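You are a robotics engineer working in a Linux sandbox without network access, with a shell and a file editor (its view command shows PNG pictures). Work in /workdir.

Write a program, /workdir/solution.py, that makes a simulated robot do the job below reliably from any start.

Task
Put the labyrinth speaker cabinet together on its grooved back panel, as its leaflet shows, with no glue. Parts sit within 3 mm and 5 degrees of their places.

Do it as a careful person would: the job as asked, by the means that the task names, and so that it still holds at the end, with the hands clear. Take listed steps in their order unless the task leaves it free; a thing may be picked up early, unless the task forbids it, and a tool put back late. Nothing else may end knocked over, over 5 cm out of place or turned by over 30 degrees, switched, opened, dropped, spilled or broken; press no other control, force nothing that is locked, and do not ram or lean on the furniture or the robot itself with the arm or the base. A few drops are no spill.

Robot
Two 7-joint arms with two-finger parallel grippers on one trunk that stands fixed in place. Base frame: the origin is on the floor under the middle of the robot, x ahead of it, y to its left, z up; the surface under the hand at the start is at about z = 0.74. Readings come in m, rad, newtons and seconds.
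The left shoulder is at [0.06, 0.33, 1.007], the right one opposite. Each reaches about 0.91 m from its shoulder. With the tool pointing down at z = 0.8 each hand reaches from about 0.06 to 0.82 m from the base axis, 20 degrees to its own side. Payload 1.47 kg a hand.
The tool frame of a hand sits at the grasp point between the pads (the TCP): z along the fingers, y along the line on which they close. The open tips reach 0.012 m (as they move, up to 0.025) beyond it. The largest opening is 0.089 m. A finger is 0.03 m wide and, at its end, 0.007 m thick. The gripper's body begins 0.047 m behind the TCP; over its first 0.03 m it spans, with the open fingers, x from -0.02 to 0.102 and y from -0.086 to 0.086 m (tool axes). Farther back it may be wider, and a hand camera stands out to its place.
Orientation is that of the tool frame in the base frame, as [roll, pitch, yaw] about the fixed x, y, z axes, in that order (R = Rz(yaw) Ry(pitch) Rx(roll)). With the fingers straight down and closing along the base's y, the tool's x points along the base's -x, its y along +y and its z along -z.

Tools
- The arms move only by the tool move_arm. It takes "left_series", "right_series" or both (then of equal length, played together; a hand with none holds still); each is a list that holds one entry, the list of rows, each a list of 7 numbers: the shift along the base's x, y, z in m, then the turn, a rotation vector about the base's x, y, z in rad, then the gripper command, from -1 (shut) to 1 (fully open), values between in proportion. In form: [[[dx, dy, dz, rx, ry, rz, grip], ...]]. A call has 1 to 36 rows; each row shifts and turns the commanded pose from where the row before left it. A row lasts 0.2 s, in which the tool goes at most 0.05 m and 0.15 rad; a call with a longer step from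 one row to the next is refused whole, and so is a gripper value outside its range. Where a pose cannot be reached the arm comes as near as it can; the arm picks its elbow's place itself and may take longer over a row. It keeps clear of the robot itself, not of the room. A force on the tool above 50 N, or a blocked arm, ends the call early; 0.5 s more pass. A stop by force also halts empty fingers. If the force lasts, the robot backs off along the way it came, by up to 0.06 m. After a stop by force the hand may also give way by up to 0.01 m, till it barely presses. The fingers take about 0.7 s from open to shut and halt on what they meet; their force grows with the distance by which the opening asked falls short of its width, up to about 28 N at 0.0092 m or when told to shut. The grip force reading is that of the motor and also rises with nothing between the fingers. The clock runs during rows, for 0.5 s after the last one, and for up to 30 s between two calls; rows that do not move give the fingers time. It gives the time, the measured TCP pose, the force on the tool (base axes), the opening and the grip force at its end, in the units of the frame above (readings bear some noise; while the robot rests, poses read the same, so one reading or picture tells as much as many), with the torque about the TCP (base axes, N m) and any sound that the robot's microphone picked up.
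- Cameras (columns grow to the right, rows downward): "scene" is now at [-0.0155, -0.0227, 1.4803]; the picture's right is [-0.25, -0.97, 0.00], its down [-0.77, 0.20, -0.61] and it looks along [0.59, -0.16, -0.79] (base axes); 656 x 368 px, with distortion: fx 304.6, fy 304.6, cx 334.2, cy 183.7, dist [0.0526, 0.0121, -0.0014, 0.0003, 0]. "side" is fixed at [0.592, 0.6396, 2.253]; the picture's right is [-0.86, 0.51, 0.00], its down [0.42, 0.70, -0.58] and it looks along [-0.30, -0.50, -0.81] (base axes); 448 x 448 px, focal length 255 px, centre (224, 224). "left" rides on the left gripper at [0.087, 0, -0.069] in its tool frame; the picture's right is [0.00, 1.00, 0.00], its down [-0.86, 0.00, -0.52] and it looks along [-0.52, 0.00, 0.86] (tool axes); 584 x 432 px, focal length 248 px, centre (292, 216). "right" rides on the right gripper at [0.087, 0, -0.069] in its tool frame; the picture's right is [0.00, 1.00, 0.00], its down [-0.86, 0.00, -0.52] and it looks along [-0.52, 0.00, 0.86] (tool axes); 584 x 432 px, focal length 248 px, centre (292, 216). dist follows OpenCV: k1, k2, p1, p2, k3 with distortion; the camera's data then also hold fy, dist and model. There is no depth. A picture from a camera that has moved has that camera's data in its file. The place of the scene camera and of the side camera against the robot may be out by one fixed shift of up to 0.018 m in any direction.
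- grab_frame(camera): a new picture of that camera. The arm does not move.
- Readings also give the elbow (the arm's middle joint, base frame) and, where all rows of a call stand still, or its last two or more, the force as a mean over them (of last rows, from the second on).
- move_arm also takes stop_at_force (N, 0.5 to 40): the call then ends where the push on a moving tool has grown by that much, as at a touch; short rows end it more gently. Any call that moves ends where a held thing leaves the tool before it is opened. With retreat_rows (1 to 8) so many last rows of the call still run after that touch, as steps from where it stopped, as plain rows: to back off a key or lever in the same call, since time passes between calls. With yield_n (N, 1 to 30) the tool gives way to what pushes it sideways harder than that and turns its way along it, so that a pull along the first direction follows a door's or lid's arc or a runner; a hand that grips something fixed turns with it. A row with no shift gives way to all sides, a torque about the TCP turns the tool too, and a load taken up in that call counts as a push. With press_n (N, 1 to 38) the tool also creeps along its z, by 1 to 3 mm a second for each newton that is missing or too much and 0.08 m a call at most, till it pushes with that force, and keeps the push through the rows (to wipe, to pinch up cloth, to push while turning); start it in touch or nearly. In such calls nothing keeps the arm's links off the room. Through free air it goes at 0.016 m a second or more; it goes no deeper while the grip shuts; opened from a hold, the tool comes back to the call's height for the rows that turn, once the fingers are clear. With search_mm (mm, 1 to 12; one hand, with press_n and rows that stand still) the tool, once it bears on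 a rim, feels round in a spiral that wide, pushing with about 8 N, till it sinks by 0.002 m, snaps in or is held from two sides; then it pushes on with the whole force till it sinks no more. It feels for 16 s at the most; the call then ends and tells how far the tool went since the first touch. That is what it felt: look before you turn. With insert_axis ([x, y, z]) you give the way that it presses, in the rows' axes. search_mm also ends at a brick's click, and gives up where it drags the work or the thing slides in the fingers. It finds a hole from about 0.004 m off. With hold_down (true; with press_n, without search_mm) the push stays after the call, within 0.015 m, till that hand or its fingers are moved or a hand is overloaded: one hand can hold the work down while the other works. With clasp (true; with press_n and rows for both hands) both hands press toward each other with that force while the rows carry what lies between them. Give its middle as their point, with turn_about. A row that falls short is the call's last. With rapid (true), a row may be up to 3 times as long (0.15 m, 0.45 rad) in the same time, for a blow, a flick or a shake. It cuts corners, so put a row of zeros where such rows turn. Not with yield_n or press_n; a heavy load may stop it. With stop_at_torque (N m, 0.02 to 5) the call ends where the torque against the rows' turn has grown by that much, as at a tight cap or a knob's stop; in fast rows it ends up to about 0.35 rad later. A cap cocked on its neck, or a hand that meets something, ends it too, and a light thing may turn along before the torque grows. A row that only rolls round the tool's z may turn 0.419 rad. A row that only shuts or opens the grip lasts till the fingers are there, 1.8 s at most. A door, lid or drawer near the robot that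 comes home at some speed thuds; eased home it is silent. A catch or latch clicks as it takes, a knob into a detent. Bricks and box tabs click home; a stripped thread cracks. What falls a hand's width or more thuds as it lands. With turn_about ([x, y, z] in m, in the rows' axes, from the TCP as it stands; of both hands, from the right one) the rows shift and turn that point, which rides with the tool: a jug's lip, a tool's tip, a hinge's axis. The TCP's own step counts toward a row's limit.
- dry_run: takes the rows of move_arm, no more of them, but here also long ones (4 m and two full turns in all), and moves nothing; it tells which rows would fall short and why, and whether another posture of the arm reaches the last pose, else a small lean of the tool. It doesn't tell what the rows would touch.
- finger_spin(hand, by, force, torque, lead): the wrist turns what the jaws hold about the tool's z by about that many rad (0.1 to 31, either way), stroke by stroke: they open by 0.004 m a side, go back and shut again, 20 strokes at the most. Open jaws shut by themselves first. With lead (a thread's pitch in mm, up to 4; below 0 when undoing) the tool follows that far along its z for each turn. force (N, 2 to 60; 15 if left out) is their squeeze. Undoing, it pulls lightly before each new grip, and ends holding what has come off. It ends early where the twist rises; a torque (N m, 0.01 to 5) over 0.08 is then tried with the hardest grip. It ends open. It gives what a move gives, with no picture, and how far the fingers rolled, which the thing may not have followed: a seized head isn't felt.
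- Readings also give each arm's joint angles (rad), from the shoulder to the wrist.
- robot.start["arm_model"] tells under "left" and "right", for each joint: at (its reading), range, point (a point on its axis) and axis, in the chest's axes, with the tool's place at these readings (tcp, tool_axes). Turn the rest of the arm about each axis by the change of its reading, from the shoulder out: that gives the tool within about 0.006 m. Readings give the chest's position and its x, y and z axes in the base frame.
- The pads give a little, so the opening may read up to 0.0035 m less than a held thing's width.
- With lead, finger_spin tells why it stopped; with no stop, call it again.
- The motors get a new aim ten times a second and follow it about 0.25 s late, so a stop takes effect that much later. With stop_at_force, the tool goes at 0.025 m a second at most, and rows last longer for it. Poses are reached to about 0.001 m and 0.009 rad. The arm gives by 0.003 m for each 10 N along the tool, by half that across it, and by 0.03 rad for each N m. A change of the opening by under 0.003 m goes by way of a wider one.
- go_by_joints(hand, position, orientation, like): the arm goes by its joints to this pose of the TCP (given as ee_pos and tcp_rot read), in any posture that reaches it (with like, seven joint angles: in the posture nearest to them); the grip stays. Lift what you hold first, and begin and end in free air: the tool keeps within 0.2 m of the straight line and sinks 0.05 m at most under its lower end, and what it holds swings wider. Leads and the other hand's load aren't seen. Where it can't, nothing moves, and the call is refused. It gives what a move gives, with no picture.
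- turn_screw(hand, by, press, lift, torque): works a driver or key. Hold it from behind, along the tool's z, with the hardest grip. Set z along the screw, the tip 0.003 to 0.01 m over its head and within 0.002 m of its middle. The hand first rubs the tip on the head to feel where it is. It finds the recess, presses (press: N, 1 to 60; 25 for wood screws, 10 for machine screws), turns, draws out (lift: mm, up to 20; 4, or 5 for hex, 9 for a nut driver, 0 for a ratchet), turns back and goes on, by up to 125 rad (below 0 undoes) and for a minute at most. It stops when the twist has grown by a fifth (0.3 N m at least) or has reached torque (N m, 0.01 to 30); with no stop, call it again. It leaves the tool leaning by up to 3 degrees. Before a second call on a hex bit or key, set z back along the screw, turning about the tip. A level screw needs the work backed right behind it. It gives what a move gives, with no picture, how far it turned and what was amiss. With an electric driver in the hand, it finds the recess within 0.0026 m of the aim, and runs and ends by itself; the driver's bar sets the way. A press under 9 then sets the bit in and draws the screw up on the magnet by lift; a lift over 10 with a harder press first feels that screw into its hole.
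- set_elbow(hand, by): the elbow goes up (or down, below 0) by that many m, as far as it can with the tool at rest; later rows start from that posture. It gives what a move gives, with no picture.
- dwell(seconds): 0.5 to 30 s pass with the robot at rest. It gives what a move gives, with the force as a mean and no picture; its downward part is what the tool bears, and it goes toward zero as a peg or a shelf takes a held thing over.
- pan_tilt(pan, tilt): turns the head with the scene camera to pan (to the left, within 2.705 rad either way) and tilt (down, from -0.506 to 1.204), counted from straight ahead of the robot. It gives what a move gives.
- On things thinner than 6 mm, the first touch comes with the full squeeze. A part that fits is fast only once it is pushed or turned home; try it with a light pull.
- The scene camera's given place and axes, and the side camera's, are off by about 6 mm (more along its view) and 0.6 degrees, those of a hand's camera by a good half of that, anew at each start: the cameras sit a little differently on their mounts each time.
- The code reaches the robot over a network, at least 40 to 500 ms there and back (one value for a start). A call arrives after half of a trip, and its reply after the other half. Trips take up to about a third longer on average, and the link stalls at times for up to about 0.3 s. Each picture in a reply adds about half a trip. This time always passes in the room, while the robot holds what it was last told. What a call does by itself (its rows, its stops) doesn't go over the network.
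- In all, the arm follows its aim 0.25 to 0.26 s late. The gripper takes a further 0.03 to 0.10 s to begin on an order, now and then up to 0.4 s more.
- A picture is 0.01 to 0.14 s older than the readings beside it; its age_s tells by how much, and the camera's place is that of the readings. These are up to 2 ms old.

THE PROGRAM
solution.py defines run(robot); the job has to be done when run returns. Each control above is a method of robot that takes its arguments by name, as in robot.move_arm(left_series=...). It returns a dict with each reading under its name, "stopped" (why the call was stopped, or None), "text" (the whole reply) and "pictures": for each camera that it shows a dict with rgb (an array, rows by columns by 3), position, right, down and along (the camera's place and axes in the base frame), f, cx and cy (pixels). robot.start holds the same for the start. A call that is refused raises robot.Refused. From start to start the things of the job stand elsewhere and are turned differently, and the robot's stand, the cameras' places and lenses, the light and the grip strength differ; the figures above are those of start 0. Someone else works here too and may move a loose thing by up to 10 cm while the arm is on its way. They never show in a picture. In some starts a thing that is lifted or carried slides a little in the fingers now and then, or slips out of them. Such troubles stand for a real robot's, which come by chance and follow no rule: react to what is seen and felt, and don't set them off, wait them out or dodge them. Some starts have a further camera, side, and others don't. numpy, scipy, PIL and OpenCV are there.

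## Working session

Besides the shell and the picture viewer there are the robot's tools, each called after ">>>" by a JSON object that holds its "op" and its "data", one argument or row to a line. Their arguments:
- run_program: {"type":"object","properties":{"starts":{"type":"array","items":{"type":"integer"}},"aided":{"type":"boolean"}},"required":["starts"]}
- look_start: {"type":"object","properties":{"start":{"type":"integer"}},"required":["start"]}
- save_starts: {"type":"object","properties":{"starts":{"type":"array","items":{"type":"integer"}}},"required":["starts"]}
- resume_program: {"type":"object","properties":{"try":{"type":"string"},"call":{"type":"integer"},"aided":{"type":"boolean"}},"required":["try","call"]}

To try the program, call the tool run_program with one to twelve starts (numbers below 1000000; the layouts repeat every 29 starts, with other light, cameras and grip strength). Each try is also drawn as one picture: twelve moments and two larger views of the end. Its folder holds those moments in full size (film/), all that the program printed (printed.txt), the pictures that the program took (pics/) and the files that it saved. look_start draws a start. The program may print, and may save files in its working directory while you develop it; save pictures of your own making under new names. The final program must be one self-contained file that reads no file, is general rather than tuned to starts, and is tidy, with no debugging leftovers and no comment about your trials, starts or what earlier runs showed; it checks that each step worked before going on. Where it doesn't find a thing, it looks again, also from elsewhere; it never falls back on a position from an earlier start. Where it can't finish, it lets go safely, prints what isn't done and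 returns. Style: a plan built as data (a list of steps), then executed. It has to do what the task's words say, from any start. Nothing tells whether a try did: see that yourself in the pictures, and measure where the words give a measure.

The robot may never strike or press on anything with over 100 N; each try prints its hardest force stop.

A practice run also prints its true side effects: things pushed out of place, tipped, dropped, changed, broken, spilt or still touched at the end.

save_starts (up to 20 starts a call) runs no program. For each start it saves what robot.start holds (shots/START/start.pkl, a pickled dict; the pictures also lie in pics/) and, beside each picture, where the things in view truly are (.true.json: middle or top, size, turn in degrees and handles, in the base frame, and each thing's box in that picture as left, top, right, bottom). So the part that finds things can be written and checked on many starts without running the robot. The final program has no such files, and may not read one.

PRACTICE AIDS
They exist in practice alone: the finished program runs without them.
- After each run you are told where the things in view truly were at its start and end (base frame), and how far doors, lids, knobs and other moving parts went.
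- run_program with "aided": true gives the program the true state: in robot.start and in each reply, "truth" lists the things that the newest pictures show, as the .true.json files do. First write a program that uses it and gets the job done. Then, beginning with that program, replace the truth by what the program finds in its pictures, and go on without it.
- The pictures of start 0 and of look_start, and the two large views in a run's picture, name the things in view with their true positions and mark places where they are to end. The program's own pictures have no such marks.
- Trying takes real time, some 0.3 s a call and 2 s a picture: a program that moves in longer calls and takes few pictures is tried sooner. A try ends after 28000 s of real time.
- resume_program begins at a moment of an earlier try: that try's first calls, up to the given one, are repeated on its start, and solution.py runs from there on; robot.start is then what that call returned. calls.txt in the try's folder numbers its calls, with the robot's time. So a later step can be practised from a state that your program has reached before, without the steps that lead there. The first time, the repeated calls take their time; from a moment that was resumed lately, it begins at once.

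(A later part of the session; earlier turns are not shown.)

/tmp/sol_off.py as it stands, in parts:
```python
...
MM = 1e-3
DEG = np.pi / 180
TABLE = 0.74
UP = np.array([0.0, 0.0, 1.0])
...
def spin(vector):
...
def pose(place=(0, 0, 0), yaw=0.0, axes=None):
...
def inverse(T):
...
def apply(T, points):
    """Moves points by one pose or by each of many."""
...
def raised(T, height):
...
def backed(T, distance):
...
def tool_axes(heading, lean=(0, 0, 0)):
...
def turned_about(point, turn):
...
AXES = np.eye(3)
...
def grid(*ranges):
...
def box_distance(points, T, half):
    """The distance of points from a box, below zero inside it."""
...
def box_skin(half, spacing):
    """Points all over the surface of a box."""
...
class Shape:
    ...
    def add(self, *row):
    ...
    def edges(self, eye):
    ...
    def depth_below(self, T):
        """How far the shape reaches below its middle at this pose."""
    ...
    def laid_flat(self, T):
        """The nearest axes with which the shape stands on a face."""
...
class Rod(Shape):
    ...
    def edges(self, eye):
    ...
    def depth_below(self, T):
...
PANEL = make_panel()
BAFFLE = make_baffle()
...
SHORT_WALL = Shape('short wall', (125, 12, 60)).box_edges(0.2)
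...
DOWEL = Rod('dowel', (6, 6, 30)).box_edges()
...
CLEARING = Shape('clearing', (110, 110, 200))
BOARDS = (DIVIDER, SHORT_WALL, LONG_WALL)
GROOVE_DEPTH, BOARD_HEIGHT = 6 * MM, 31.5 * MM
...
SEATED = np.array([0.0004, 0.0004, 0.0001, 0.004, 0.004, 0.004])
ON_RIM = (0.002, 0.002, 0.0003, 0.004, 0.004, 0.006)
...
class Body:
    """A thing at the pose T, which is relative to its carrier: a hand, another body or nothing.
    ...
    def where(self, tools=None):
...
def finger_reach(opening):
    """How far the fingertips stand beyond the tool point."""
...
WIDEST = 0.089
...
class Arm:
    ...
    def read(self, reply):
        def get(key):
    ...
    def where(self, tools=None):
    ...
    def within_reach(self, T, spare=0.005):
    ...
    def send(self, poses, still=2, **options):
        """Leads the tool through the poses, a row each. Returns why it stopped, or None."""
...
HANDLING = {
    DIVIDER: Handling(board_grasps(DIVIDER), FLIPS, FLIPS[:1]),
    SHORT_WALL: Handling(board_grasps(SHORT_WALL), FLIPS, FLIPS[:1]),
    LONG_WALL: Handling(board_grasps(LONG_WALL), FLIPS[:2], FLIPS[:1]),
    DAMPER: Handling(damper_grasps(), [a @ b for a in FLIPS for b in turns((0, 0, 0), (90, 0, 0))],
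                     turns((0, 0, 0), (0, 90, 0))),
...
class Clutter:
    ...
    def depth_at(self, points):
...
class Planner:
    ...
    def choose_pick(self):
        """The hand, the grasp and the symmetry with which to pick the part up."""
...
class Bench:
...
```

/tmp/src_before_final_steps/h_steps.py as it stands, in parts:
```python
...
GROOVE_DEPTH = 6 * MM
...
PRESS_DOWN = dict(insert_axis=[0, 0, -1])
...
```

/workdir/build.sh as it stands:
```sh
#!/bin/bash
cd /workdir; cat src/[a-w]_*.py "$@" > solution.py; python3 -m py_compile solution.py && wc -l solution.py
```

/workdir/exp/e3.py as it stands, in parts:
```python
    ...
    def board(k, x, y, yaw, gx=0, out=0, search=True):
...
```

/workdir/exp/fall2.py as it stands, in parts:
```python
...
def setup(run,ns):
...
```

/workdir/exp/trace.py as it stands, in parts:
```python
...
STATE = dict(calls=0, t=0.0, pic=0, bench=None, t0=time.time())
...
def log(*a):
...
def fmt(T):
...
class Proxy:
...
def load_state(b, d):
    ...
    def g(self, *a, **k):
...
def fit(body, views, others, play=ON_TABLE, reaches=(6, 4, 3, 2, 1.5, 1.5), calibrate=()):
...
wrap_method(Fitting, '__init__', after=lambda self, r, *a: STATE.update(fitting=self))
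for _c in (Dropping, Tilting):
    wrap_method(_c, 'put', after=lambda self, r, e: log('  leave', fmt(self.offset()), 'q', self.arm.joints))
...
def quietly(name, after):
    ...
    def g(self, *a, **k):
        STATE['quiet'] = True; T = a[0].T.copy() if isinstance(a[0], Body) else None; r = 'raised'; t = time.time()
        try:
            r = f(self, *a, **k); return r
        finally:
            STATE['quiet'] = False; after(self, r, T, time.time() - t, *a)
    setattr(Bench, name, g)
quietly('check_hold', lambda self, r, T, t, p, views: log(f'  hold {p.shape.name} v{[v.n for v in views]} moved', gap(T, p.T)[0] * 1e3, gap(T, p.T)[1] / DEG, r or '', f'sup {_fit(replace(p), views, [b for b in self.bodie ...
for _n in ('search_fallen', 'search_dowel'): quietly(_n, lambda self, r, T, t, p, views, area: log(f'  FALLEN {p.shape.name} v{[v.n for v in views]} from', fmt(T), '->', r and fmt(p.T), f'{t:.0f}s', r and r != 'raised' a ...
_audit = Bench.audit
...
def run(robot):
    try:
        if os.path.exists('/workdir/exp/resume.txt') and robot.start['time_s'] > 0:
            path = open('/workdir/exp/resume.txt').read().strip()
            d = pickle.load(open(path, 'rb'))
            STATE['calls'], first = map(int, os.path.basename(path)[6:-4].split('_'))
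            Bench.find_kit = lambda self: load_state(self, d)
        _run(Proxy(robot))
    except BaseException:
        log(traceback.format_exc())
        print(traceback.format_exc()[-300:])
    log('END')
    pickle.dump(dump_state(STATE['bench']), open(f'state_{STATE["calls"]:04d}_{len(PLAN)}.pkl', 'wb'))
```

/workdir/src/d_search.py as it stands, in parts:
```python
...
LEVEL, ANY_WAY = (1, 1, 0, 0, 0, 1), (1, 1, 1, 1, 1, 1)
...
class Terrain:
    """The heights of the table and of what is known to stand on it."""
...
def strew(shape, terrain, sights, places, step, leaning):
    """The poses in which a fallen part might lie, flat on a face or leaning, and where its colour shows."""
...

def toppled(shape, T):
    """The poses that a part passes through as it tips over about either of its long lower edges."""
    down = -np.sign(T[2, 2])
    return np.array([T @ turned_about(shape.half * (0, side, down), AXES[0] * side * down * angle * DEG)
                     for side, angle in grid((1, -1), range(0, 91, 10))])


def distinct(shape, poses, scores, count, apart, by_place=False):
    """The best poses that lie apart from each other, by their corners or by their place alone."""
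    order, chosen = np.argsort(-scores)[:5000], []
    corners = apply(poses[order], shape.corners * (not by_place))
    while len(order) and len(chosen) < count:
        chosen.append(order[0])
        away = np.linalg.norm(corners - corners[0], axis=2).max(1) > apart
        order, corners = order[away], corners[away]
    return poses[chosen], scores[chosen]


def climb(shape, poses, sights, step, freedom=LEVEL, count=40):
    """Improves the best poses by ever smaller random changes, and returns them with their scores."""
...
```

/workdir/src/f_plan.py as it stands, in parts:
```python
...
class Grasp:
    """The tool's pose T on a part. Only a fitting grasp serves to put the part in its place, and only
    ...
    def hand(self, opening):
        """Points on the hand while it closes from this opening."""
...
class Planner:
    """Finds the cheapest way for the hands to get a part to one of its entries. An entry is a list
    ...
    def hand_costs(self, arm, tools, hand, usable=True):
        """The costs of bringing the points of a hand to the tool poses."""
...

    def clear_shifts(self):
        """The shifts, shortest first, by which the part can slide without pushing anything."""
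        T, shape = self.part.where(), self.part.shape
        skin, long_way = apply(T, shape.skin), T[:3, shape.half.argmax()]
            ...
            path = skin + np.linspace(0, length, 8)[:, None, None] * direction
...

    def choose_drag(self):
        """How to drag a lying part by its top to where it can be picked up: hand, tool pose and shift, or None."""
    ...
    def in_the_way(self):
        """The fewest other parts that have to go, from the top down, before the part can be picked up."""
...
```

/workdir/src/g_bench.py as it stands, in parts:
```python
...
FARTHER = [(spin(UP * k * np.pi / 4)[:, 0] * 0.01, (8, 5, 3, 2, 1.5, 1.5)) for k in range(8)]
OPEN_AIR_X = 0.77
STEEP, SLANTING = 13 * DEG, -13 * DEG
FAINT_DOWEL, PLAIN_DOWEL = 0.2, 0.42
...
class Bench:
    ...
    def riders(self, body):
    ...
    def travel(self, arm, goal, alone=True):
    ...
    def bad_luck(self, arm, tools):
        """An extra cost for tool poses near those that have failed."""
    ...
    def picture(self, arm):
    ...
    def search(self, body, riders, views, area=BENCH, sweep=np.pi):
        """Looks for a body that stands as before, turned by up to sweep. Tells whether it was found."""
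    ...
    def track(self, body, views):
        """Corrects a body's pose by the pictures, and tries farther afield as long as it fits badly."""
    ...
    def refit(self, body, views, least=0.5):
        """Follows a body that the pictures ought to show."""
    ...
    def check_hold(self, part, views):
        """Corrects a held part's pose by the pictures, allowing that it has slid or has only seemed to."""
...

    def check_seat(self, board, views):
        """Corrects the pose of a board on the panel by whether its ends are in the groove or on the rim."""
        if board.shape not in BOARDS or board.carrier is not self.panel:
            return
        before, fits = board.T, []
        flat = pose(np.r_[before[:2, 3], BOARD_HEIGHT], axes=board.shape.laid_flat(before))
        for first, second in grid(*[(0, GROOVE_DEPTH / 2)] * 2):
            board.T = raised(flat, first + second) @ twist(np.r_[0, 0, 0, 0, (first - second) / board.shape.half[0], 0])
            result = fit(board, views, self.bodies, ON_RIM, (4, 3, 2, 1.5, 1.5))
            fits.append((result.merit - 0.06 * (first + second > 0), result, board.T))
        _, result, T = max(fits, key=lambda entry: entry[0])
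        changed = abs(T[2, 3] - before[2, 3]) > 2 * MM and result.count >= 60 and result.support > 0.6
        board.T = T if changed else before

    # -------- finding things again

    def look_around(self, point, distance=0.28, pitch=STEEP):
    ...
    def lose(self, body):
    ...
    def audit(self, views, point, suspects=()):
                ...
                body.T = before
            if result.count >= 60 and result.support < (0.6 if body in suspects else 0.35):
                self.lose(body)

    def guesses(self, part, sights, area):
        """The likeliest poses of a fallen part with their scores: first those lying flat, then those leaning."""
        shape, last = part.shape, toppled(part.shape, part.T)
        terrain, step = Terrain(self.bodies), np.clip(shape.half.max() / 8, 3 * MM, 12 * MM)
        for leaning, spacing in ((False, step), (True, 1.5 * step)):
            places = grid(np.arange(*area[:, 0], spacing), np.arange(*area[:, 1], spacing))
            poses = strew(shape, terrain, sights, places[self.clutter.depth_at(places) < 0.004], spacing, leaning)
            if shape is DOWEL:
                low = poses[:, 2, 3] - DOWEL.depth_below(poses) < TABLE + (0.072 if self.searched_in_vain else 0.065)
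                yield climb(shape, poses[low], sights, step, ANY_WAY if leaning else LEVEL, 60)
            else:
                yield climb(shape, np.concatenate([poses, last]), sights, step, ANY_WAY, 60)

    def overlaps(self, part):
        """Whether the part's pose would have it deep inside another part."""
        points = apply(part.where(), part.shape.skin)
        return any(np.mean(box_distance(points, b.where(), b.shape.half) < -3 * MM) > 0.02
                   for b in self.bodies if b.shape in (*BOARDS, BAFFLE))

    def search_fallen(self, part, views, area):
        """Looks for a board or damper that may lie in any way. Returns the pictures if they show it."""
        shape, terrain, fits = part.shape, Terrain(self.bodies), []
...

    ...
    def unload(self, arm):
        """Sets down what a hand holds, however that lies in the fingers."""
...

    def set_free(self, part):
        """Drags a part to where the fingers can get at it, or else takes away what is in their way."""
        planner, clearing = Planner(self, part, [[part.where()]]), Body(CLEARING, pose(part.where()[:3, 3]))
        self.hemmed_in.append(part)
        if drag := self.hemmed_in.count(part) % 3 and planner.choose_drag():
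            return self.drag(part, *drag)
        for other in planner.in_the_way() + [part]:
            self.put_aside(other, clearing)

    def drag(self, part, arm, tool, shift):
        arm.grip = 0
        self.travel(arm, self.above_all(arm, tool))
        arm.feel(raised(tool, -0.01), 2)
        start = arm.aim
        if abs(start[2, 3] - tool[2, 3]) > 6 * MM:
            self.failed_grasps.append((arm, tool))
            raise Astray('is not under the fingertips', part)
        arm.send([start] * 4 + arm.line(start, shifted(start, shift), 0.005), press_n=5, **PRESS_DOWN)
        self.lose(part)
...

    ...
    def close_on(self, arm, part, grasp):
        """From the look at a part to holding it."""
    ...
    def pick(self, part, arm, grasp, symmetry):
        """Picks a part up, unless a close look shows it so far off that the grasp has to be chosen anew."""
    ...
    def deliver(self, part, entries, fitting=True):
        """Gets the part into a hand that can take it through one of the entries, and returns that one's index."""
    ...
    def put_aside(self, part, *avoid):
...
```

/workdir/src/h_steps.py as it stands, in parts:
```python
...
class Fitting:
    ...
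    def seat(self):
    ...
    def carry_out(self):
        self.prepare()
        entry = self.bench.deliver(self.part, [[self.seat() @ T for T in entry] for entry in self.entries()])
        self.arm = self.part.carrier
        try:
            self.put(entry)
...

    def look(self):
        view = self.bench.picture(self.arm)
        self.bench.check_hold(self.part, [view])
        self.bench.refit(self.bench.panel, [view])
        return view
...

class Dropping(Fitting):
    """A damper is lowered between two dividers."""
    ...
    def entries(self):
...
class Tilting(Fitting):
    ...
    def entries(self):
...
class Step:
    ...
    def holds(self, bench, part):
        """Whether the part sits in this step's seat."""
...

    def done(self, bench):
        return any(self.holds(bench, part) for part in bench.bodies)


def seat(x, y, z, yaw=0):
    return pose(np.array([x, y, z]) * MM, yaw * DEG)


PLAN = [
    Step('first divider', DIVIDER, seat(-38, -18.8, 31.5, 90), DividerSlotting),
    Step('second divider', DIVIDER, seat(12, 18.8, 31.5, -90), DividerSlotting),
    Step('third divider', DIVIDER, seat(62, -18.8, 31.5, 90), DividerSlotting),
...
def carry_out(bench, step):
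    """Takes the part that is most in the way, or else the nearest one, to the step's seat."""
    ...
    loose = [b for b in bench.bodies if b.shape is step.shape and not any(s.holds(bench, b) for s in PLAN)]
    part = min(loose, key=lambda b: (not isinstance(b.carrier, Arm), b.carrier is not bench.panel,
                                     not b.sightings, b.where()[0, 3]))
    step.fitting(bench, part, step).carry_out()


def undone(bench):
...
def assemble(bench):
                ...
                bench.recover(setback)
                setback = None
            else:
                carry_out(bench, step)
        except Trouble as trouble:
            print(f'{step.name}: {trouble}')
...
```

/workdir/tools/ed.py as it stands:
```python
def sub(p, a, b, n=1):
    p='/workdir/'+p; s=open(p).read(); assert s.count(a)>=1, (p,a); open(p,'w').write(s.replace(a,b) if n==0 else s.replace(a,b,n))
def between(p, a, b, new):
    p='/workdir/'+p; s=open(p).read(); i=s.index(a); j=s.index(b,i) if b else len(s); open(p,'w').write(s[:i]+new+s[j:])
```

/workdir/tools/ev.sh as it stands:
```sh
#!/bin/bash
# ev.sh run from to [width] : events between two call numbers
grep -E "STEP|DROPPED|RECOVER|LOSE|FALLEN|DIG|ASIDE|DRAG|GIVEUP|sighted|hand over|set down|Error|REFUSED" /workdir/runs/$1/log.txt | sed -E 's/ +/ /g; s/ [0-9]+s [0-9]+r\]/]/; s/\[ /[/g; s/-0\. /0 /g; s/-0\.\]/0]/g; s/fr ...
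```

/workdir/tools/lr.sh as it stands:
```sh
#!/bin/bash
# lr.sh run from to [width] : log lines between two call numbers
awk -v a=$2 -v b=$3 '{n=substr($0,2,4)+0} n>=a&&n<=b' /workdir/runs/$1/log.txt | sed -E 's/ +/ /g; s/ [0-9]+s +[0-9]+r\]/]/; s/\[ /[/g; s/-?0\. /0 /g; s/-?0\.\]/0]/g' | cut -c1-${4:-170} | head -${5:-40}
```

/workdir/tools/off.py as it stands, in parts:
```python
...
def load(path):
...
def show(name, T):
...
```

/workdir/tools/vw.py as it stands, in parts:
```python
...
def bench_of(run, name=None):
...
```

View /workdir/view/m0.png

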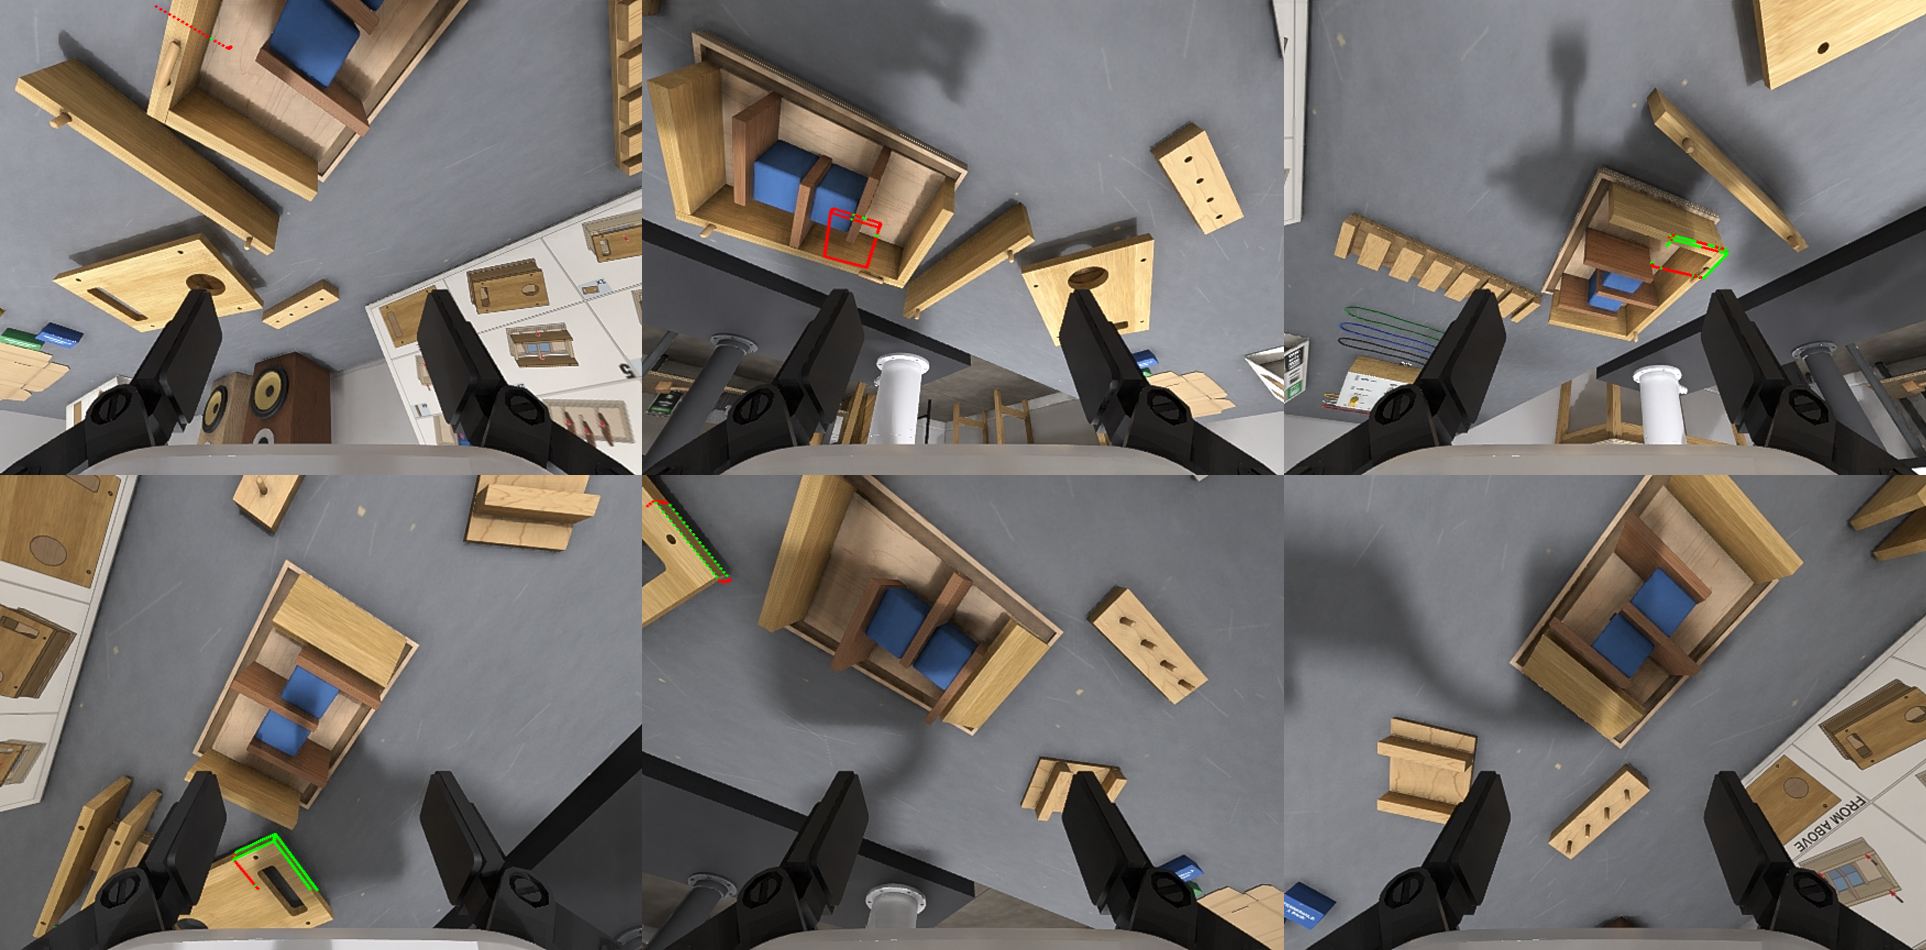

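```bash
cd /workdir && python3 - <<'E'
import sys; sys.path.insert(0,'tools')
from ed import sub, between
between('src/g_bench.py','    def guesses(self, part, sights, area):','    def search_fallen(','''    def guesses(self, part, sights, area):
        """The likeliest poses of a fallen part with their scores, in groups: flat, leaning, and tipped over."""
        shape, last = part.shape, toppled(part.shape, part.T)
        terrain, step = Terrain(self.bodies), np.clip(shape.half.max() / 8, 3 * MM, 12 * MM)
        for leaning, spacing in ((False, step), (True, 1.5 * step)):
            places = grid(np.arange(*area[:, 0], spacing), np.arange(*area[:, 1], spacing))
            poses = strew(shape, terrain, sights, places[self.clutter.depth_at(places) < 0.004], spacing, leaning)
            if shape is DOWEL:
                low = poses[:, 2, 3] - DOWEL.depth_below(poses) < TABLE + (0.072 if self.searched_in_vain else 0.065)
                yield climb(shape, poses[low], sights, step, ANY_WAY if leaning else LEVEL, 60)
            else:
                yield climb(shape, np.concatenate([poses, last[:1]]), sights, step, ANY_WAY, 60)
        yield climb(shape, np.repeat(last, 2, axis=0), sights, step / 2, ANY_WAY)

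    def overlaps(self, part):
        """Whether the part's pose would have it inside another part."""
        points = apply(part.where(), 0.75 * part.shape.core)
        return any(box_distance(points, body.where(), body.shape.half).min() < -3 * MM
                   for body in self.bodies if body.shape in (*BOARDS, PANEL, BAFFLE))

''')
sub('src/g_bench.py','np.repeat(last, 2, axis=0)','last')
between('src/d_search.py','def toppled(','def distinct(','''def toppled(shape, T):
    """The poses that a part may pass through as it tips over from T, about either of its long lower edges."""
    down = -np.sign(T[2, 2])
    return np.array([T @ turned_about(shape.half * (0, side, down), AXES[0] * angle * DEG)
                     for side, angle in grid((1, -1), (0, *range(-90, 91, 12)))])


''')
E
OMP_NUM_THREADS=1 OPENBLAS_NUM_THREADS=1 python3 exp/fl.py
```

```text
Counter({'ok': 54, 'FALSE': 4, 'MISS': 1}) time 4.186440677966102 low ok [0.75, 0.78, 0.8, 0.82, 0.82, 0.84, 0.85, 0.86]
025_start39 (29, 30, 31) divider FALSE 999 0.96 5
031_start51 (136, 137, 138) divider FALSE 6 0.86 5
031_start53 (85, 86, 87) short wall FALSE 999 0.7 5
031_start53 (107, 108, 109) damper FALSE 7 0.64 4
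031_start53 (219, 220, 221) damper MISS 19 0.0 3
```

```bash
cd /workdir && python3 - <<'E'
import sys; sys.path.insert(0,'tools')
from ed import sub, between
sub('src/h_steps.py','''        return any(self.holds(bench, part) for part in bench.bodies)
''','''        return any(self.holds(bench, part) for part in bench.bodies)

    def claim(self, bench):
        """Counts a part as fitted that has been found again right in this step's seat."""
        handling = HANDLING[self.shape]
        for part, turn in product(bench.bodies, handling.symmetries[:handling.fitting_turns]):
            T = inverse(bench.panel.T) @ part.where() @ turn
            if part.sightings and self.holds(bench, Body(part.shape, T, bench.panel)):
                part.T, part.carrier, part.play, part.sightings = T, bench.panel, self.fitting.play, ()
''')
sub('src/h_steps.py','''                setback = None
''','''                setback = None
                for open_step in undone(bench):
                    open_step.claim(bench)
''')
sub('exp/trace.py','''            path = open('/workdir/exp/resume.txt').read().strip()
            d = pickle.load(open(path, 'rb'))
            STATE['calls'], first = map(int, os.path.basename(path)[6:-4].split('_'))
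            Bench.find_kit = lambda self: load_state(self, d)
''','''            path, *code = open('/workdir/exp/resume.txt').read().strip().split('\\n')
            d = pickle.load(open(path, 'rb'))
            if '/v/' in path:
                import glob
                d['clutter'] = pickle.load(open(glob.glob(path.split('/v/')[0] + '/state_*')[0], 'rb'))['clutter']; STATE['calls'] = d['calls']
            else:
                STATE['calls'], first = map(int, os.path.basename(path)[6:-4].split('_'))
            def find_kit(b):
                load_state(b, d)
                near = lambda name, *p: min((x for x in b.bodies if x.shape.name == name), key=lambda x: np.linalg.norm(x.where()[:2, 3] * 1e3 - p))
                exec('\\n'.join(code), dict(globals(), b=b, near=near))
            Bench.find_kit = find_kit
''')
E
./build.sh exp/trace.py; python3 -c "
import pickle
print(pickle.load(open('/workdir/runs/031_start53/v/075.pkl','rb'))['calls'])"; sed -n 398,402p runs/031_start53/calls.txt | cut -c1-100
printf '/workdir/runs/031_start53/v/075.pkl\nb.lose(near("short wall",585,-179)); del PLAN[7:]\n' > exp/resume.txt
```

```text
2362 solution.py
401
398 713.9 s grab_frame
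399 714.1 s dry_run
400 718.3 s move_arm
401 718.4 s grab_frame
402 720.5 s dry_run
```

>>> {"op": "resume_program", "data": {
  "try": "031_start53",
  "call": 401,
  "aided": true
}}

```text
start 53: the program ran to its end; ended at 854 s after 52 calls; force stops 0; side effects: none; picture: runs/032_start53/film.png
truly, at the start (base frame, m): grooved back panel middle [0.585, -0.07, 0.747], turned -90.0 degrees; long wall middle [0.723, 0.237, 0.778], turned -90.0 degrees; long wall middle [0.683, 0.237, 0.778], turned -90.0 degrees; short wall middle [0.643, 0.237, 0.778], turned -90.0 degrees; short wall middle [0.603, 0.237, 0.778], turned -90.0 degrees; walnut divider middle [0.563, 0.237, 0.778], turned -90.0 degrees; walnut divider middle [0.523, 0.237, 0.778], turned -90.0 degrees; walnut divider middle [0.483, 0.237, 0.778], turned -90.0 degrees; foam damper middle [0.422, -0.108, 0.763], turned -50.0 degrees; foam damper middle [0.764, -0.055, 0.763], turned 48.0 degrees; short dowel middle [0.71, -0.234, 0.764], turned -92.0 degrees; short dowel middle [0.709, -0.27, 0.764], turned -92.0 degrees; short dowel middle [0.707, -0.306, 0.764], turned -92.0 degrees; short dowel middle [0.705, -0.342, 0.764], turned -92.0 degrees; bamboo baffle middle [0.51, -0.383, 0.774], turned -64.0 degrees; yellow capacitor middle [0.36, -0.705, 0.75], turned -6.0 degrees
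truly, at the end (base frame, m): grooved back panel middle [0.586, -0.069, 0.747], turned -90.0 degrees; long wall middle [0.723, 0.237, 0.778], turned -90.0 degrees; long wall middle [0.683, 0.237, 0.778], turned -90.0 degrees; short wall middle [0.584, -0.159, 0.77], turned 0.0 degrees; short wall middle [0.589, 0.04, 0.779], turned 0.0 degrees; walnut divider middle [0.567, -0.126, 0.779], turned -180.0 degrees; walnut divider middle [0.606, -0.077, 0.779], turned -180.0 degrees; walnut divider middle [0.567, -0.028, 0.779], turned 0.0 degrees; foam damper middle [0.586, -0.052, 0.78], turned -90.0 degrees; foam damper middle [0.585, -0.101, 0.781], turned 90.0 degrees; short dowel middle [0.71, -0.234, 0.764], turned -92.0 degrees; short dowel middle [0.709, -0.27, 0.764], turned -92.0 degrees; short dowel middle [0.707, -0.306, 0.764], turned -92.0 degrees; short dowel middle [0.705, -0.342, 0.764], turned -92.0 degrees; bamboo baffle middle [0.51, -0.383, 0.774], turned -64.0 degrees; black banana plug middle [0.53, 0.605, 0.746], turned -90.0 degrees
second short wall: the short wall is hemmed in
second short wall: the short wall lies where the fingers cannot get at it
second short wall: the short wall is hemmed in
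second short wall: the short wall lies where the fingers cannot get at it
second short wall: the short wall is hemmed in
second short wall: the short wall lies where the fingers cannot get at it
second short wall: the short wall is hemmed in
second short wall: the short wall is not under the fingertips
second short wall: the short wall is hemmed in
Cannot go on: the short wall is hemmed in
Not done: second short wall
```

```bash
cd /workdir && tools/ev.sh 032_start53 | head -30; tools/lr.sh 032_start53 405 412 250 30 | grep audit
```

```text
[401] LOSE short wall [585.6 -178.3 779. ] [0. 0 -180.]
[401] NoneType None
[410] FALLEN short wall v[1, 2, 3] -> [584. -159.4 771.4] [58.4 0.2 -179.8] 10s ('free', 0.94) TRUE [584. -159. 771.] yaw 0.0 tilt 57
[410] STEP second short wall
[410] Blocked the short wall is hemmed in
[410] Astray the short wall lies where the fingers cannot get at it
[419] FALLEN short wall v[4, 5, 6] -> [583.8 -159.5 771.4] [58.4 0.2 -179.9] 3s ('free', 0.88) TRUE [584. -159. 771.] yaw 0.0 tilt 57
[419] Blocked the short wall is hemmed in
[419] Astray the short wall lies where the fingers cannot get at it
[428] FALLEN short wall v[7, 8, 9] -> [583.8 -159.4 771.2] [58.1 -0.1 -179.8] 3s ('free', 0.93) TRUE [584. -159. 771.] yaw 0.0 tilt 57
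[428] Blocked the short wall is hemmed in
[428] Astray the short wall lies where the fingers cannot get at it
[437] FALLEN short wall v[10, 11, 12] -> [583.8 -159.4 771.2] [58.5 0.1 -179.9] 3s ('free', 0.86) TRUE [584. -159. 771.] yaw 0.0 tilt 57
[437] Blocked the short wall is hemmed in
[437] DRAG short wall right [583.8 -159.4 801.2] [180. 0. -90.] [0. -25. 0.]
[440] Astray the short wall is not under the fingertips
[451] FALLEN short wall v[13, 14, 15] -> [584.2 -159.2 770.8] [59.6 -0.1 -179.9] 4s ('free', 0.84) TRUE [584. -159. 770.] yaw 0.0 tilt 58
[410] audit [1, 2, 3] bac0.79/2257 baf1.00/775 rac1.00/121 div0.66/268 div0.68/241 lon1.00/114 dow0.94/774 dow0.91/70 dow0.77/70 dow1.00/109 dow0.89/109 dam0.53/118 dam0.50/100 div0.70/257 sho0.66/182 sho0.92/396
```

```bash
cd /workdir && python3 - <<'E'
import sys; sys.path.insert(0,'tools')
from ed import sub, between
sub('src/f_plan.py','''    def clear_shifts(self):''','''    def choose_pluck(self):
        """How to pinch a board or damper from above by its edges, however it lies: hand and grasp, or None."""
        T, shape, options = self.part.where(), self.part.shape, [(np.inf, None)]
        if shape in (DOWEL, BAFFLE):
            return None
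        skin, thickness = box_skin(shape.half, 2 * MM) @ T[:3, :3].T, 2 * shape.half.min()
        headings = np.add.outer(np.arctan2(T[1, :3], T[0, :3]), (0, np.pi)).ravel()
        for heading, along, depth in grid(headings, np.arange(-48, 49, 12) * MM, np.arange(6, 40, 3) * MM):
            points = skin @ tool_axes(heading)
            points = points[np.abs(points[:, 0] - along) < 0.012]
            if abs(along) > shape.half.max() - 0.01 or not len(points):
                continue
            tip = points[:, 2].min() + depth
            held = points[points[:, 2] < tip, 1]
            width = np.ptp(held)
            if max(thickness, 0.75 * np.ptp(points[:, 1])) <= width + MM < WIDEST - 8 * MM:
                tool = pose(T[:3, 3], axes=tool_axes(heading)) @ pose((along, held.min() + width / 2, tip - finger_reach(width)))
                grasp = Grasp(inverse(T) @ tool, thickness, width + 9 * MM, 0, False, False, width - thickness + 3 * MM)
                options += [(self.hand_costs(arm, tool[None], grasp.hand(grasp.opening))[0] + self.bench.bad_luck(arm, tool)
                             + 20 * abs(along) + 100 * width - 200 * min(depth, np.ptp(points[:, 2])), (arm, grasp))
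                            for arm in self.bench.arms]
        return min(options, key=lambda option: option[0])[1]

    def clear_shifts(self):''')
between('src/g_bench.py','    def set_free(self, part):','    def drag(self','''    def set_free(self, part):
        """Gets a part out to where it can be gripped well. If it comes up again, another way is tried."""
        planner, clearing = Planner(self, part, [[part.where()]]), Body(CLEARING, pose(part.where()[:3, 3]))
        attempt = self.hemmed_in.count(part) % 4
        self.hemmed_in.append(part)
        if pluck := attempt % 2 == 0 and planner.choose_pluck():
            return self.pluck(part, *pluck)
        if drag := attempt < 3 and planner.choose_drag():
            return self.drag(part, *drag)
        for other in planner.in_the_way() + [part]:
            self.put_aside(other, clearing)

    def pluck(self, part, arm, grasp):
        self.pick(part, arm, grasp, np.eye(4))
        self.unload(arm)
        self.lose(part)

''')
E
cat > exp/t2.py <<'E'
import sys; sys.path.insert(0,'/workdir/exp')
from fall2 import *
b=bench_of('032_start53','state_0410_6.pkl'); part=[x for x in b.bodies if x.shape is SHORT_WALL and not x.carrier][0]
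t=time.time(); r=Planner(b,part,[[part.where()]]).choose_pluck(); print(time.time()-t)
if r: arm,g=r; show(arm.name,part.T@g.T); print(g.opening,g.slack)
E
./build.sh exp/trace.py; python3 exp/t2.py
```

```text
2393 solution.py
0.3831493854522705
right [ 631.96 -155.01  786.75] [180.     0.     0.22]
0.05782034802565332 0.03982034802565332
```

>>> {"op": "resume_program", "data": {
  "try": "031_start53",
  "call": 401,
  "aided": true
}}

```text
start 53: the program ran to its end; ended at 908 s after 89 calls; force stops 0; side effects: none; picture: runs/033_start53/film.png
truly, at the start (base frame, m): grooved back panel middle [0.585, -0.07, 0.747], turned -90.0 degrees; long wall middle [0.723, 0.237, 0.778], turned -90.0 degrees; long wall middle [0.683, 0.237, 0.778], turned -90.0 degrees; short wall middle [0.643, 0.237, 0.778], turned -90.0 degrees; short wall middle [0.603, 0.237, 0.778], turned -90.0 degrees; walnut divider middle [0.563, 0.237, 0.778], turned -90.0 degrees; walnut divider middle [0.523, 0.237, 0.778], turned -90.0 degrees; walnut divider middle [0.483, 0.237, 0.778], turned -90.0 degrees; foam damper middle [0.422, -0.108, 0.763], turned -50.0 degrees; foam damper middle [0.764, -0.055, 0.763], turned 48.0 degrees; short dowel middle [0.71, -0.234, 0.764], turned -92.0 degrees; short dowel middle [0.709, -0.27, 0.764], turned -92.0 degrees; short dowel middle [0.707, -0.306, 0.764], turned -92.0 degrees; short dowel middle [0.705, -0.342, 0.764], turned -92.0 degrees; bamboo baffle middle [0.51, -0.383, 0.774], turned -64.0 degrees; yellow capacitor middle [0.36, -0.705, 0.75], turned -6.0 degrees
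truly, at the end (base frame, m): grooved back panel middle [0.586, -0.049, 0.747], turned -90.0 degrees; long wall middle [0.723, 0.237, 0.778], turned -90.0 degrees; long wall middle [0.683, 0.237, 0.778], turned -90.0 degrees; short wall middle [0.589, -0.158, 0.779], turned -180.0 degrees; short wall middle [0.587, 0.06, 0.779], turned 0.0 degrees; walnut divider middle [0.567, -0.111, 0.779], turned -180.0 degrees; walnut divider middle [0.606, -0.061, 0.779], turned -180.0 degrees; walnut divider middle [0.567, -0.007, 0.779], turned 0.0 degrees; foam damper middle [0.586, -0.034, 0.778], turned -90.0 degrees; foam damper middle [0.585, -0.085, 0.778], turned 90.0 degrees; bamboo baffle middle [0.51, -0.383, 0.774], turned -64.0 degrees; black banana plug middle [0.53, 0.605, 0.746], turned -90.0 degrees; blue banana plug middle [0.53, 0.565, 0.746], turned -90.0 degrees; black banana plug middle [0.53, 0.645, 0.746], turned -90.0 degrees; blue banana plug middle [0.53, 0.525, 0.746], turned -90.0 degrees; blue terminal pack middle [0.48, -0.705, 0.75], turned -3.0 degrees
second short wall: the short wall is hemmed in
The cabinet is assembled.
```

```bash
cd /workdir && tools/lr.sh 033_start53 410 440 200 40 | grep -v "fit short"; python3 - <<'E'
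import pickle,glob
for f in (sorted(glob.glob('/workdir/runs/033_start53/v/*.pkl'))[i] for i in (0,-1)):
    d=pickle.load(open(f,'rb')); ts=d['truth']; ts=ts.get('things',[]) if isinstance(ts,dict) else ts
    print([(t['name'][-7:],t['centre'],t['tilt']) for t in ts if 'divider' in t['name'] or 'damper' in t['name'] or 'short wall' in t['name']])
E
cat tools/sum.sh
```

```text
[410] FALLEN short wall v[1, 2, 3] from [585.6 -178.3 779. ] [0 0 -180] -> [584. -159.5 771.9] [58.3 0.2 -179.8] 8s ('free', 0.94) TRUE [584. -159. 771.] yaw 0.0 tilt 57
[410] audit [1, 2, 3] bac0.77/2296 baf1.00/774 rac0.97/122 div0.61/267 div0.59/240 lon1.00/113 dow0.95/776 dow0.97/70 dow0.83/70 dow1.00/109 dow0.90/110 dam0.50/110 dam0.44/100 div0.65/263 sho0.64/188
[410] STEP second short wall
[410] RECOVER Blocked the short wall is hemmed in
[410] pick short wall right at [584. -159.4 771.9] [58.2 0.1 -179.9] grasp [-48. 10.6 11.6] [-121.8 0 -179.9] spare 0.126 wrist 0.39
[417] holds 12.1 F [0.1 -1.6 4.2] q [0.2 0.7 0.1 1.6 -0.1 0.8 0.3]
[424] move_arm right {'stop_at_force': 3} [196.4 -58.8 -15.4] [90.1 0.1 -90.4] F [-0.8 0.8 -0.3] op 12.1 ['stopped in row 11 (right hand): the force on the tool changed by as mu'] 
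[427] LOSE short wall [389.2 -120.2 746. ] [90 0 90]
[427] RECOVER NoneType None
[438] FALLEN short wall v[5, 6, 7] from [389.2 -120.2 746. ] [90 0 90] -> [414.8 -121.8 746. ] [-90 0 91.1] 3s ('flat', 0.98) TRUE [415. -122. 746.] yaw -89.0 tilt 90
[438] audit [5, 6, 7] bac0.37/2071 baf1.00/528 rac0.79/179 div0.10/91 div0.32/191 dow0.98/56 dam0.23/80 dam0.10/58 div0.17/202 sho0.25/253 sho0.99/357
[438] STEP second short wall
[438] pick short wall left at [414.8 -121.8 746. ] [-90 0 91.1] grasp [0 14.7 0 ] [90 0 0] spare 0.151 wrist -0.55
[('rt wall', [0.584, -0.159, 0.771], 57), ('rt wall', [0.589, 0.04, 0.779], 0), ('divider', [0.567, -0.127, 0.779], 9), ('divider', [0.606, -0.078, 0.779], 8), ('divider', [0.567, -0.028, 0.779], 8), (' damper', [0.586, -0.053, 0.78], 6), (' damper', [0.585, -0.102, 0.78], 7)]
[('rt wall', [0.589, -0.158, 0.779], 180), ('rt wall', [0.587, 0.06, 0.779], 0), ('divider', [0.567, -0.111, 0.779], 0), ('divider', [0.606, -0.061, 0.779], 0), ('divider', [0.567, -0.007, 0.779], 8), (' damper', [0.586, -0.034, 0.778], 0), (' damper', [0.585, -0.085, 0.778], 0)]
#!/bin/bash
# sum.sh prefix : one short summary per run
for d in /workdir/runs/$1*; do
  echo "== $(basename $d) $(grep -c SEATED $d/log.txt) seated; $(grep END $d/log.txt | tr -s ' ')"
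  grep -E "RECOVER|LOSE|FALLEN|REFUSED|Error|hand over|set down|dry:" $d/log.txt | sed -E 's/ +/ /g' | cut -c1-${2:-170} | head -${3:-12}
done
```

```bash
cd /workdir && python3 - <<'E'
import sys; sys.path.insert(0,'tools')
from ed import sub, between
between('src/g_bench.py','    def check_seat(self, board, views):','    # -------- finding things again','''    def check_seat(self, board, views):
        """Corrects the pose of a board on the panel by whether it leans, or has an end on the rim of its groove."""
        if board.shape not in BOARDS or board.carrier is not self.panel:
            return
        before, foot, fits = board.T, -UP * board.shape.half[2], []
        flat = pose(np.r_[apply(before, foot)[:2], BOARD_HEIGHT], axes=board.shape.laid_flat(before))
        for first, second, lean in POSTURES:
            pitch = (first - second) / 2 / board.shape.half[0]
            board.T = raised(flat, (first + second) / 2) @ turned_about(foot, (lean * DEG, 0, 0)) @ pose(axes=spin((0, pitch, 0)))
            result = fit(board, views, self.bodies, ON_RIM, (4, 3, 2, 1.5, 1.5))
            fits.append((result.merit - 0.06 * bool(fits), result, board.T))
        _, result, T = max(fits, key=lambda entry: entry[0])
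        moved = np.abs(apply(T, board.shape.corners) - apply(before, board.shape.corners)).max()
        board.T = T if moved > 4 * MM and result.count >= 60 and result.support > 0.6 else before

''')
sub('src/g_bench.py','''OPEN_AIR_X = 0.77
''','''# How a board may stand in its groove: how high each of its ends is, and how far it leans (degrees).
POSTURES = [(*ends, 0) for ends in grid(*[(0, GROOVE_DEPTH)] * 2)] + [(0, 0, lean) for lean in (8, -8, 10.5, -10.5)]
OPEN_AIR_X = 0.77
''')
sub('src/g_bench.py','(0.6 if body in suspects else 0.35)','(0.6 if body in suspects else 0.35 if body.carrier else 0.5)')
sub('src/h_steps.py','''        entry = self.bench.deliver(self.part, [[self.seat() @ T for T in entry] for entry in self.entries()])
        self.arm = self.part.carrier
''','''        entry = self.fetch()
        self.arm = self.part.carrier
''')
sub('src/h_steps.py','''    def look(self):
        view = self.bench.picture(self.arm)
        self.bench.check_hold(self.part, [view])
        self.bench.refit''','''    def fetch(self):
        return self.bench.deliver(self.part, [[self.seat() @ T for T in entry] for entry in self.entries()])

    def look(self):
        view = self.bench.picture(self.arm)
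        self.bench.check_hold(self.part, [view])
        self.bench.refit''')
sub('src/h_steps.py','''class Dropping(Fitting):''','''class Righting(Fitting):
    """A board that leans in its groove is squeezed upright by the fingers."""

    def fetch(self):
        bench, self.part.T = self.bench, self.place.copy()
        arm, grasp, symmetry = Planner(bench, self.part, [[self.seat()]]).choose_pick()
        grasp = replace(grasp, T=symmetry @ grasp.T, opening=grasp.opening + 8 * MM)
        arm.grip = grasp.opening
        bench.travel(arm, arm.within_reach(backed(self.seat() @ grasp.T, 0.075)))
        bench.refit(bench.panel, [bench.picture(arm)])
        bench.close_on(arm, self.part, grasp)

    def put(self, entry):
        self.arm.send([], still=5, press_n=4, **PRESS_DOWN)


class Dropping(Fitting):''')
sub('src/h_steps.py','''    def done(self, bench):''','''    def leans(self, bench, part):
        """Whether the part stands in this step's groove, and only leans."""
        foot = -UP * self.shape.half[2]
        return (self.shape in BOARDS and part.carrier is bench.panel and abs(part.T[2, 1]) > 4 * DEG
                and np.linalg.norm(apply(part.T, foot) - apply(self.seat, foot)) < 2.5 * MM)

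    def done(self, bench):''')
sub('src/h_steps.py','''    part = min(loose, key=lambda b: (not isinstance(b.carrier, Arm), b.carrier is not bench.panel,
                                     not b.sightings, b.where()[0, 3]))
    step.fitting(bench, part, step).carry_out()
''','''    part = min(loose, key=lambda b: (not isinstance(b.carrier, Arm), not step.leans(bench, b),
                                     b.carrier is not bench.panel, not b.sightings, b.where()[0, 3]))
    (Righting if step.leans(bench, part) else step.fitting)(bench, part, step).carry_out()
''')
sub('exp/trace.py','for _c in (Dropping, Tilting):','for _c in (Dropping, Tilting, Righting):')
sub('exp/trace.py',"for _n in ('search_fallen'","quietly('check_seat', lambda self, r, T, t, p, views: np.abs(T - p.T).max() > 1e-6 and log(f'  POSTURE {p.shape.name} v{[v.n for v in views]}', fmt(T), '->', fmt(p.T)))\nfor _n in ('search_fallen'")
sub('exp/trace.py',"STATE['quiet'] = True; T = a[0]","was = STATE.get('quiet'); STATE['quiet'] = True; T = a[0]")
sub('exp/trace.py',"STATE['quiet'] = False; after(","STATE['quiet'] = was; after(")
E
cat > exp/t3.py <<'E'
"""postures at the inspections of earlier runs, against the truth"""
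import sys,re; sys.path.insert(0,'/workdir/exp')
from fall2 import *
for f in sorted(glob.glob('/workdir/runs/0[2-9]*/log.txt')):
    run=f.split('/')[-2]; txt=open(f).read()
    m=re.search(r'STEP baffle.*?audit \[([\d, ]+)\]',txt,re.S) if run!='033_start53' else re.search(r'audit \[([\d, ]+)\]',txt)
    if not m: continue
    ns=tuple(map(int,m[1].split(','))); b,views=setup(run,ns); t=time.time()
    ts=pickle.load(open(f'/workdir/runs/{run}/v/{ns[-1]:03d}.pkl','rb'))['truth'] or []; ts=ts.get('things',[]) if isinstance(ts,dict) else ts
    b.track(b.panel,views); out=[]
    for x in b.riders(b.panel):
        if x.shape in BOARDS:
            x.play=SEATED; b.check_seat(x,views); r=b.track(x,views)
            tr=min(ts,key=lambda t:np.linalg.norm(t['centre']-x.where()[:3,3]))['tilt'] if ts else '?'
            out.append(f'{x.T[2,1]/DEG:.0f}/{tr}:{r.support:.2f}')
    print(run,*out,round(time.time()-t))
E
./build.sh exp/trace.py; python3 exp/t3.py
```

```text
2422 solution.pyTraceback (most recent call last):
  File "/workdir/exp/t3.py", line 8, in <module>
    ns=tuple(map(int,m[1].split(','))); b,views=setup(run,ns); t=time.time()
                                                ~~~~~^^^^^^^^
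  File "/workdir/exp/fall2.py", line 4, in setup
    b=bench_of(run); v0,B,arms=state(run,ns[0]); b.arms=arms; b.bodies=B; b.panel=next(x for x in B if x.shape is PANEL)
  File "/workdir/tools/vw.py", line 34, in bench_of
    b.panel=next(x for x in b.bodies if x.shape is PANEL); b.missing=[]; b.failed_grasps=[]; b.false_finds=[]
            ~~~~^^^^^^^^^^^^^^^^^^^^^^^^^^^^^^^^^^^^^^^^^
StopIteration
```

```bash
cd /workdir && sed -i 's/b.panel=next(x for x in b.bodies if x.shape is PANEL); b.missing/b.panel=next((x for x in b.bodies if x.shape is PANEL),None); b.searched_in_vain=False; b.missing/' tools/vw.py && python3 exp/t3.py
```

```text
020_start0 0/?:0.95 0/?:0.86 -0/?:0.71 0/?:0.83 0/?:0.87 0/?:0.98 -0/?:0.94 3
021_start29 -0/?:0.93 0/?:0.90 -0/?:0.78 0/?:0.83 0/?:0.89 0/?:0.99 -0/?:0.96 4
021_start32 0/?:0.85 0/?:0.85 -0/?:0.89 0/?:0.86 -0/?:0.92 -0/?:0.97 -0/?:1.00 4
021_start33 -8/?:0.94 0/?:0.88 0/?:0.87 0/?:0.92 0/?:0.91 -0/?:0.98 -0/?:0.99 4
021_start34 -0/?:0.82 0/?:0.80 -0/?:0.84 -0/?:0.87 -0/?:0.85 -0/?:0.97 -0/?:0.99 3
021_start36 0/?:0.87 0/?:0.84 -0/?:0.87 0/?:0.89 0/?:0.84 0/?:1.00 0/?:0.86 3
023_start29 -0/?:0.94 -0/?:0.87 -0/?:0.82 0/?:0.86 0/?:0.90 0/?:0.98 -0/?:0.96 3
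029_start39 0/0:0.75 0/0:0.67 0/0:0.80 0/0:0.75 0/0:0.96 0/0:0.77 -0/0:0.97 11
030_start46 0/0:0.87 -0/0:0.93 0/0:0.92 -0/0:0.87 -0/0:0.99 -0/0:0.99 0/0:0.89 4
030_start47 -0/0:0.82 0/0:0.85 -0/0:0.88 0/0:0.99 0/0:0.89 -0/0:0.87 -0/0:0.97 4
030_start48 0/0:0.88 0/0:0.91 0/0:0.88 -0/0:0.91 -0/0:0.99 -0/0:0.85 -0/0:1.00 4
031_start51 -0/0:0.99 -0/0:0.77 8/8:0.87 -0/0:0.86 0/0:0.87 -0/0:0.99 3
031_start52 0/0:0.86 -0/0:0.85 -0/0:0.87 -0/0:0.94 -0/0:0.92 -0/0:0.99 -0/0:0.99 4
033_start53 8/8:0.94 -8/9:0.88 -8/8:0.97 0/0:0.61 6
```

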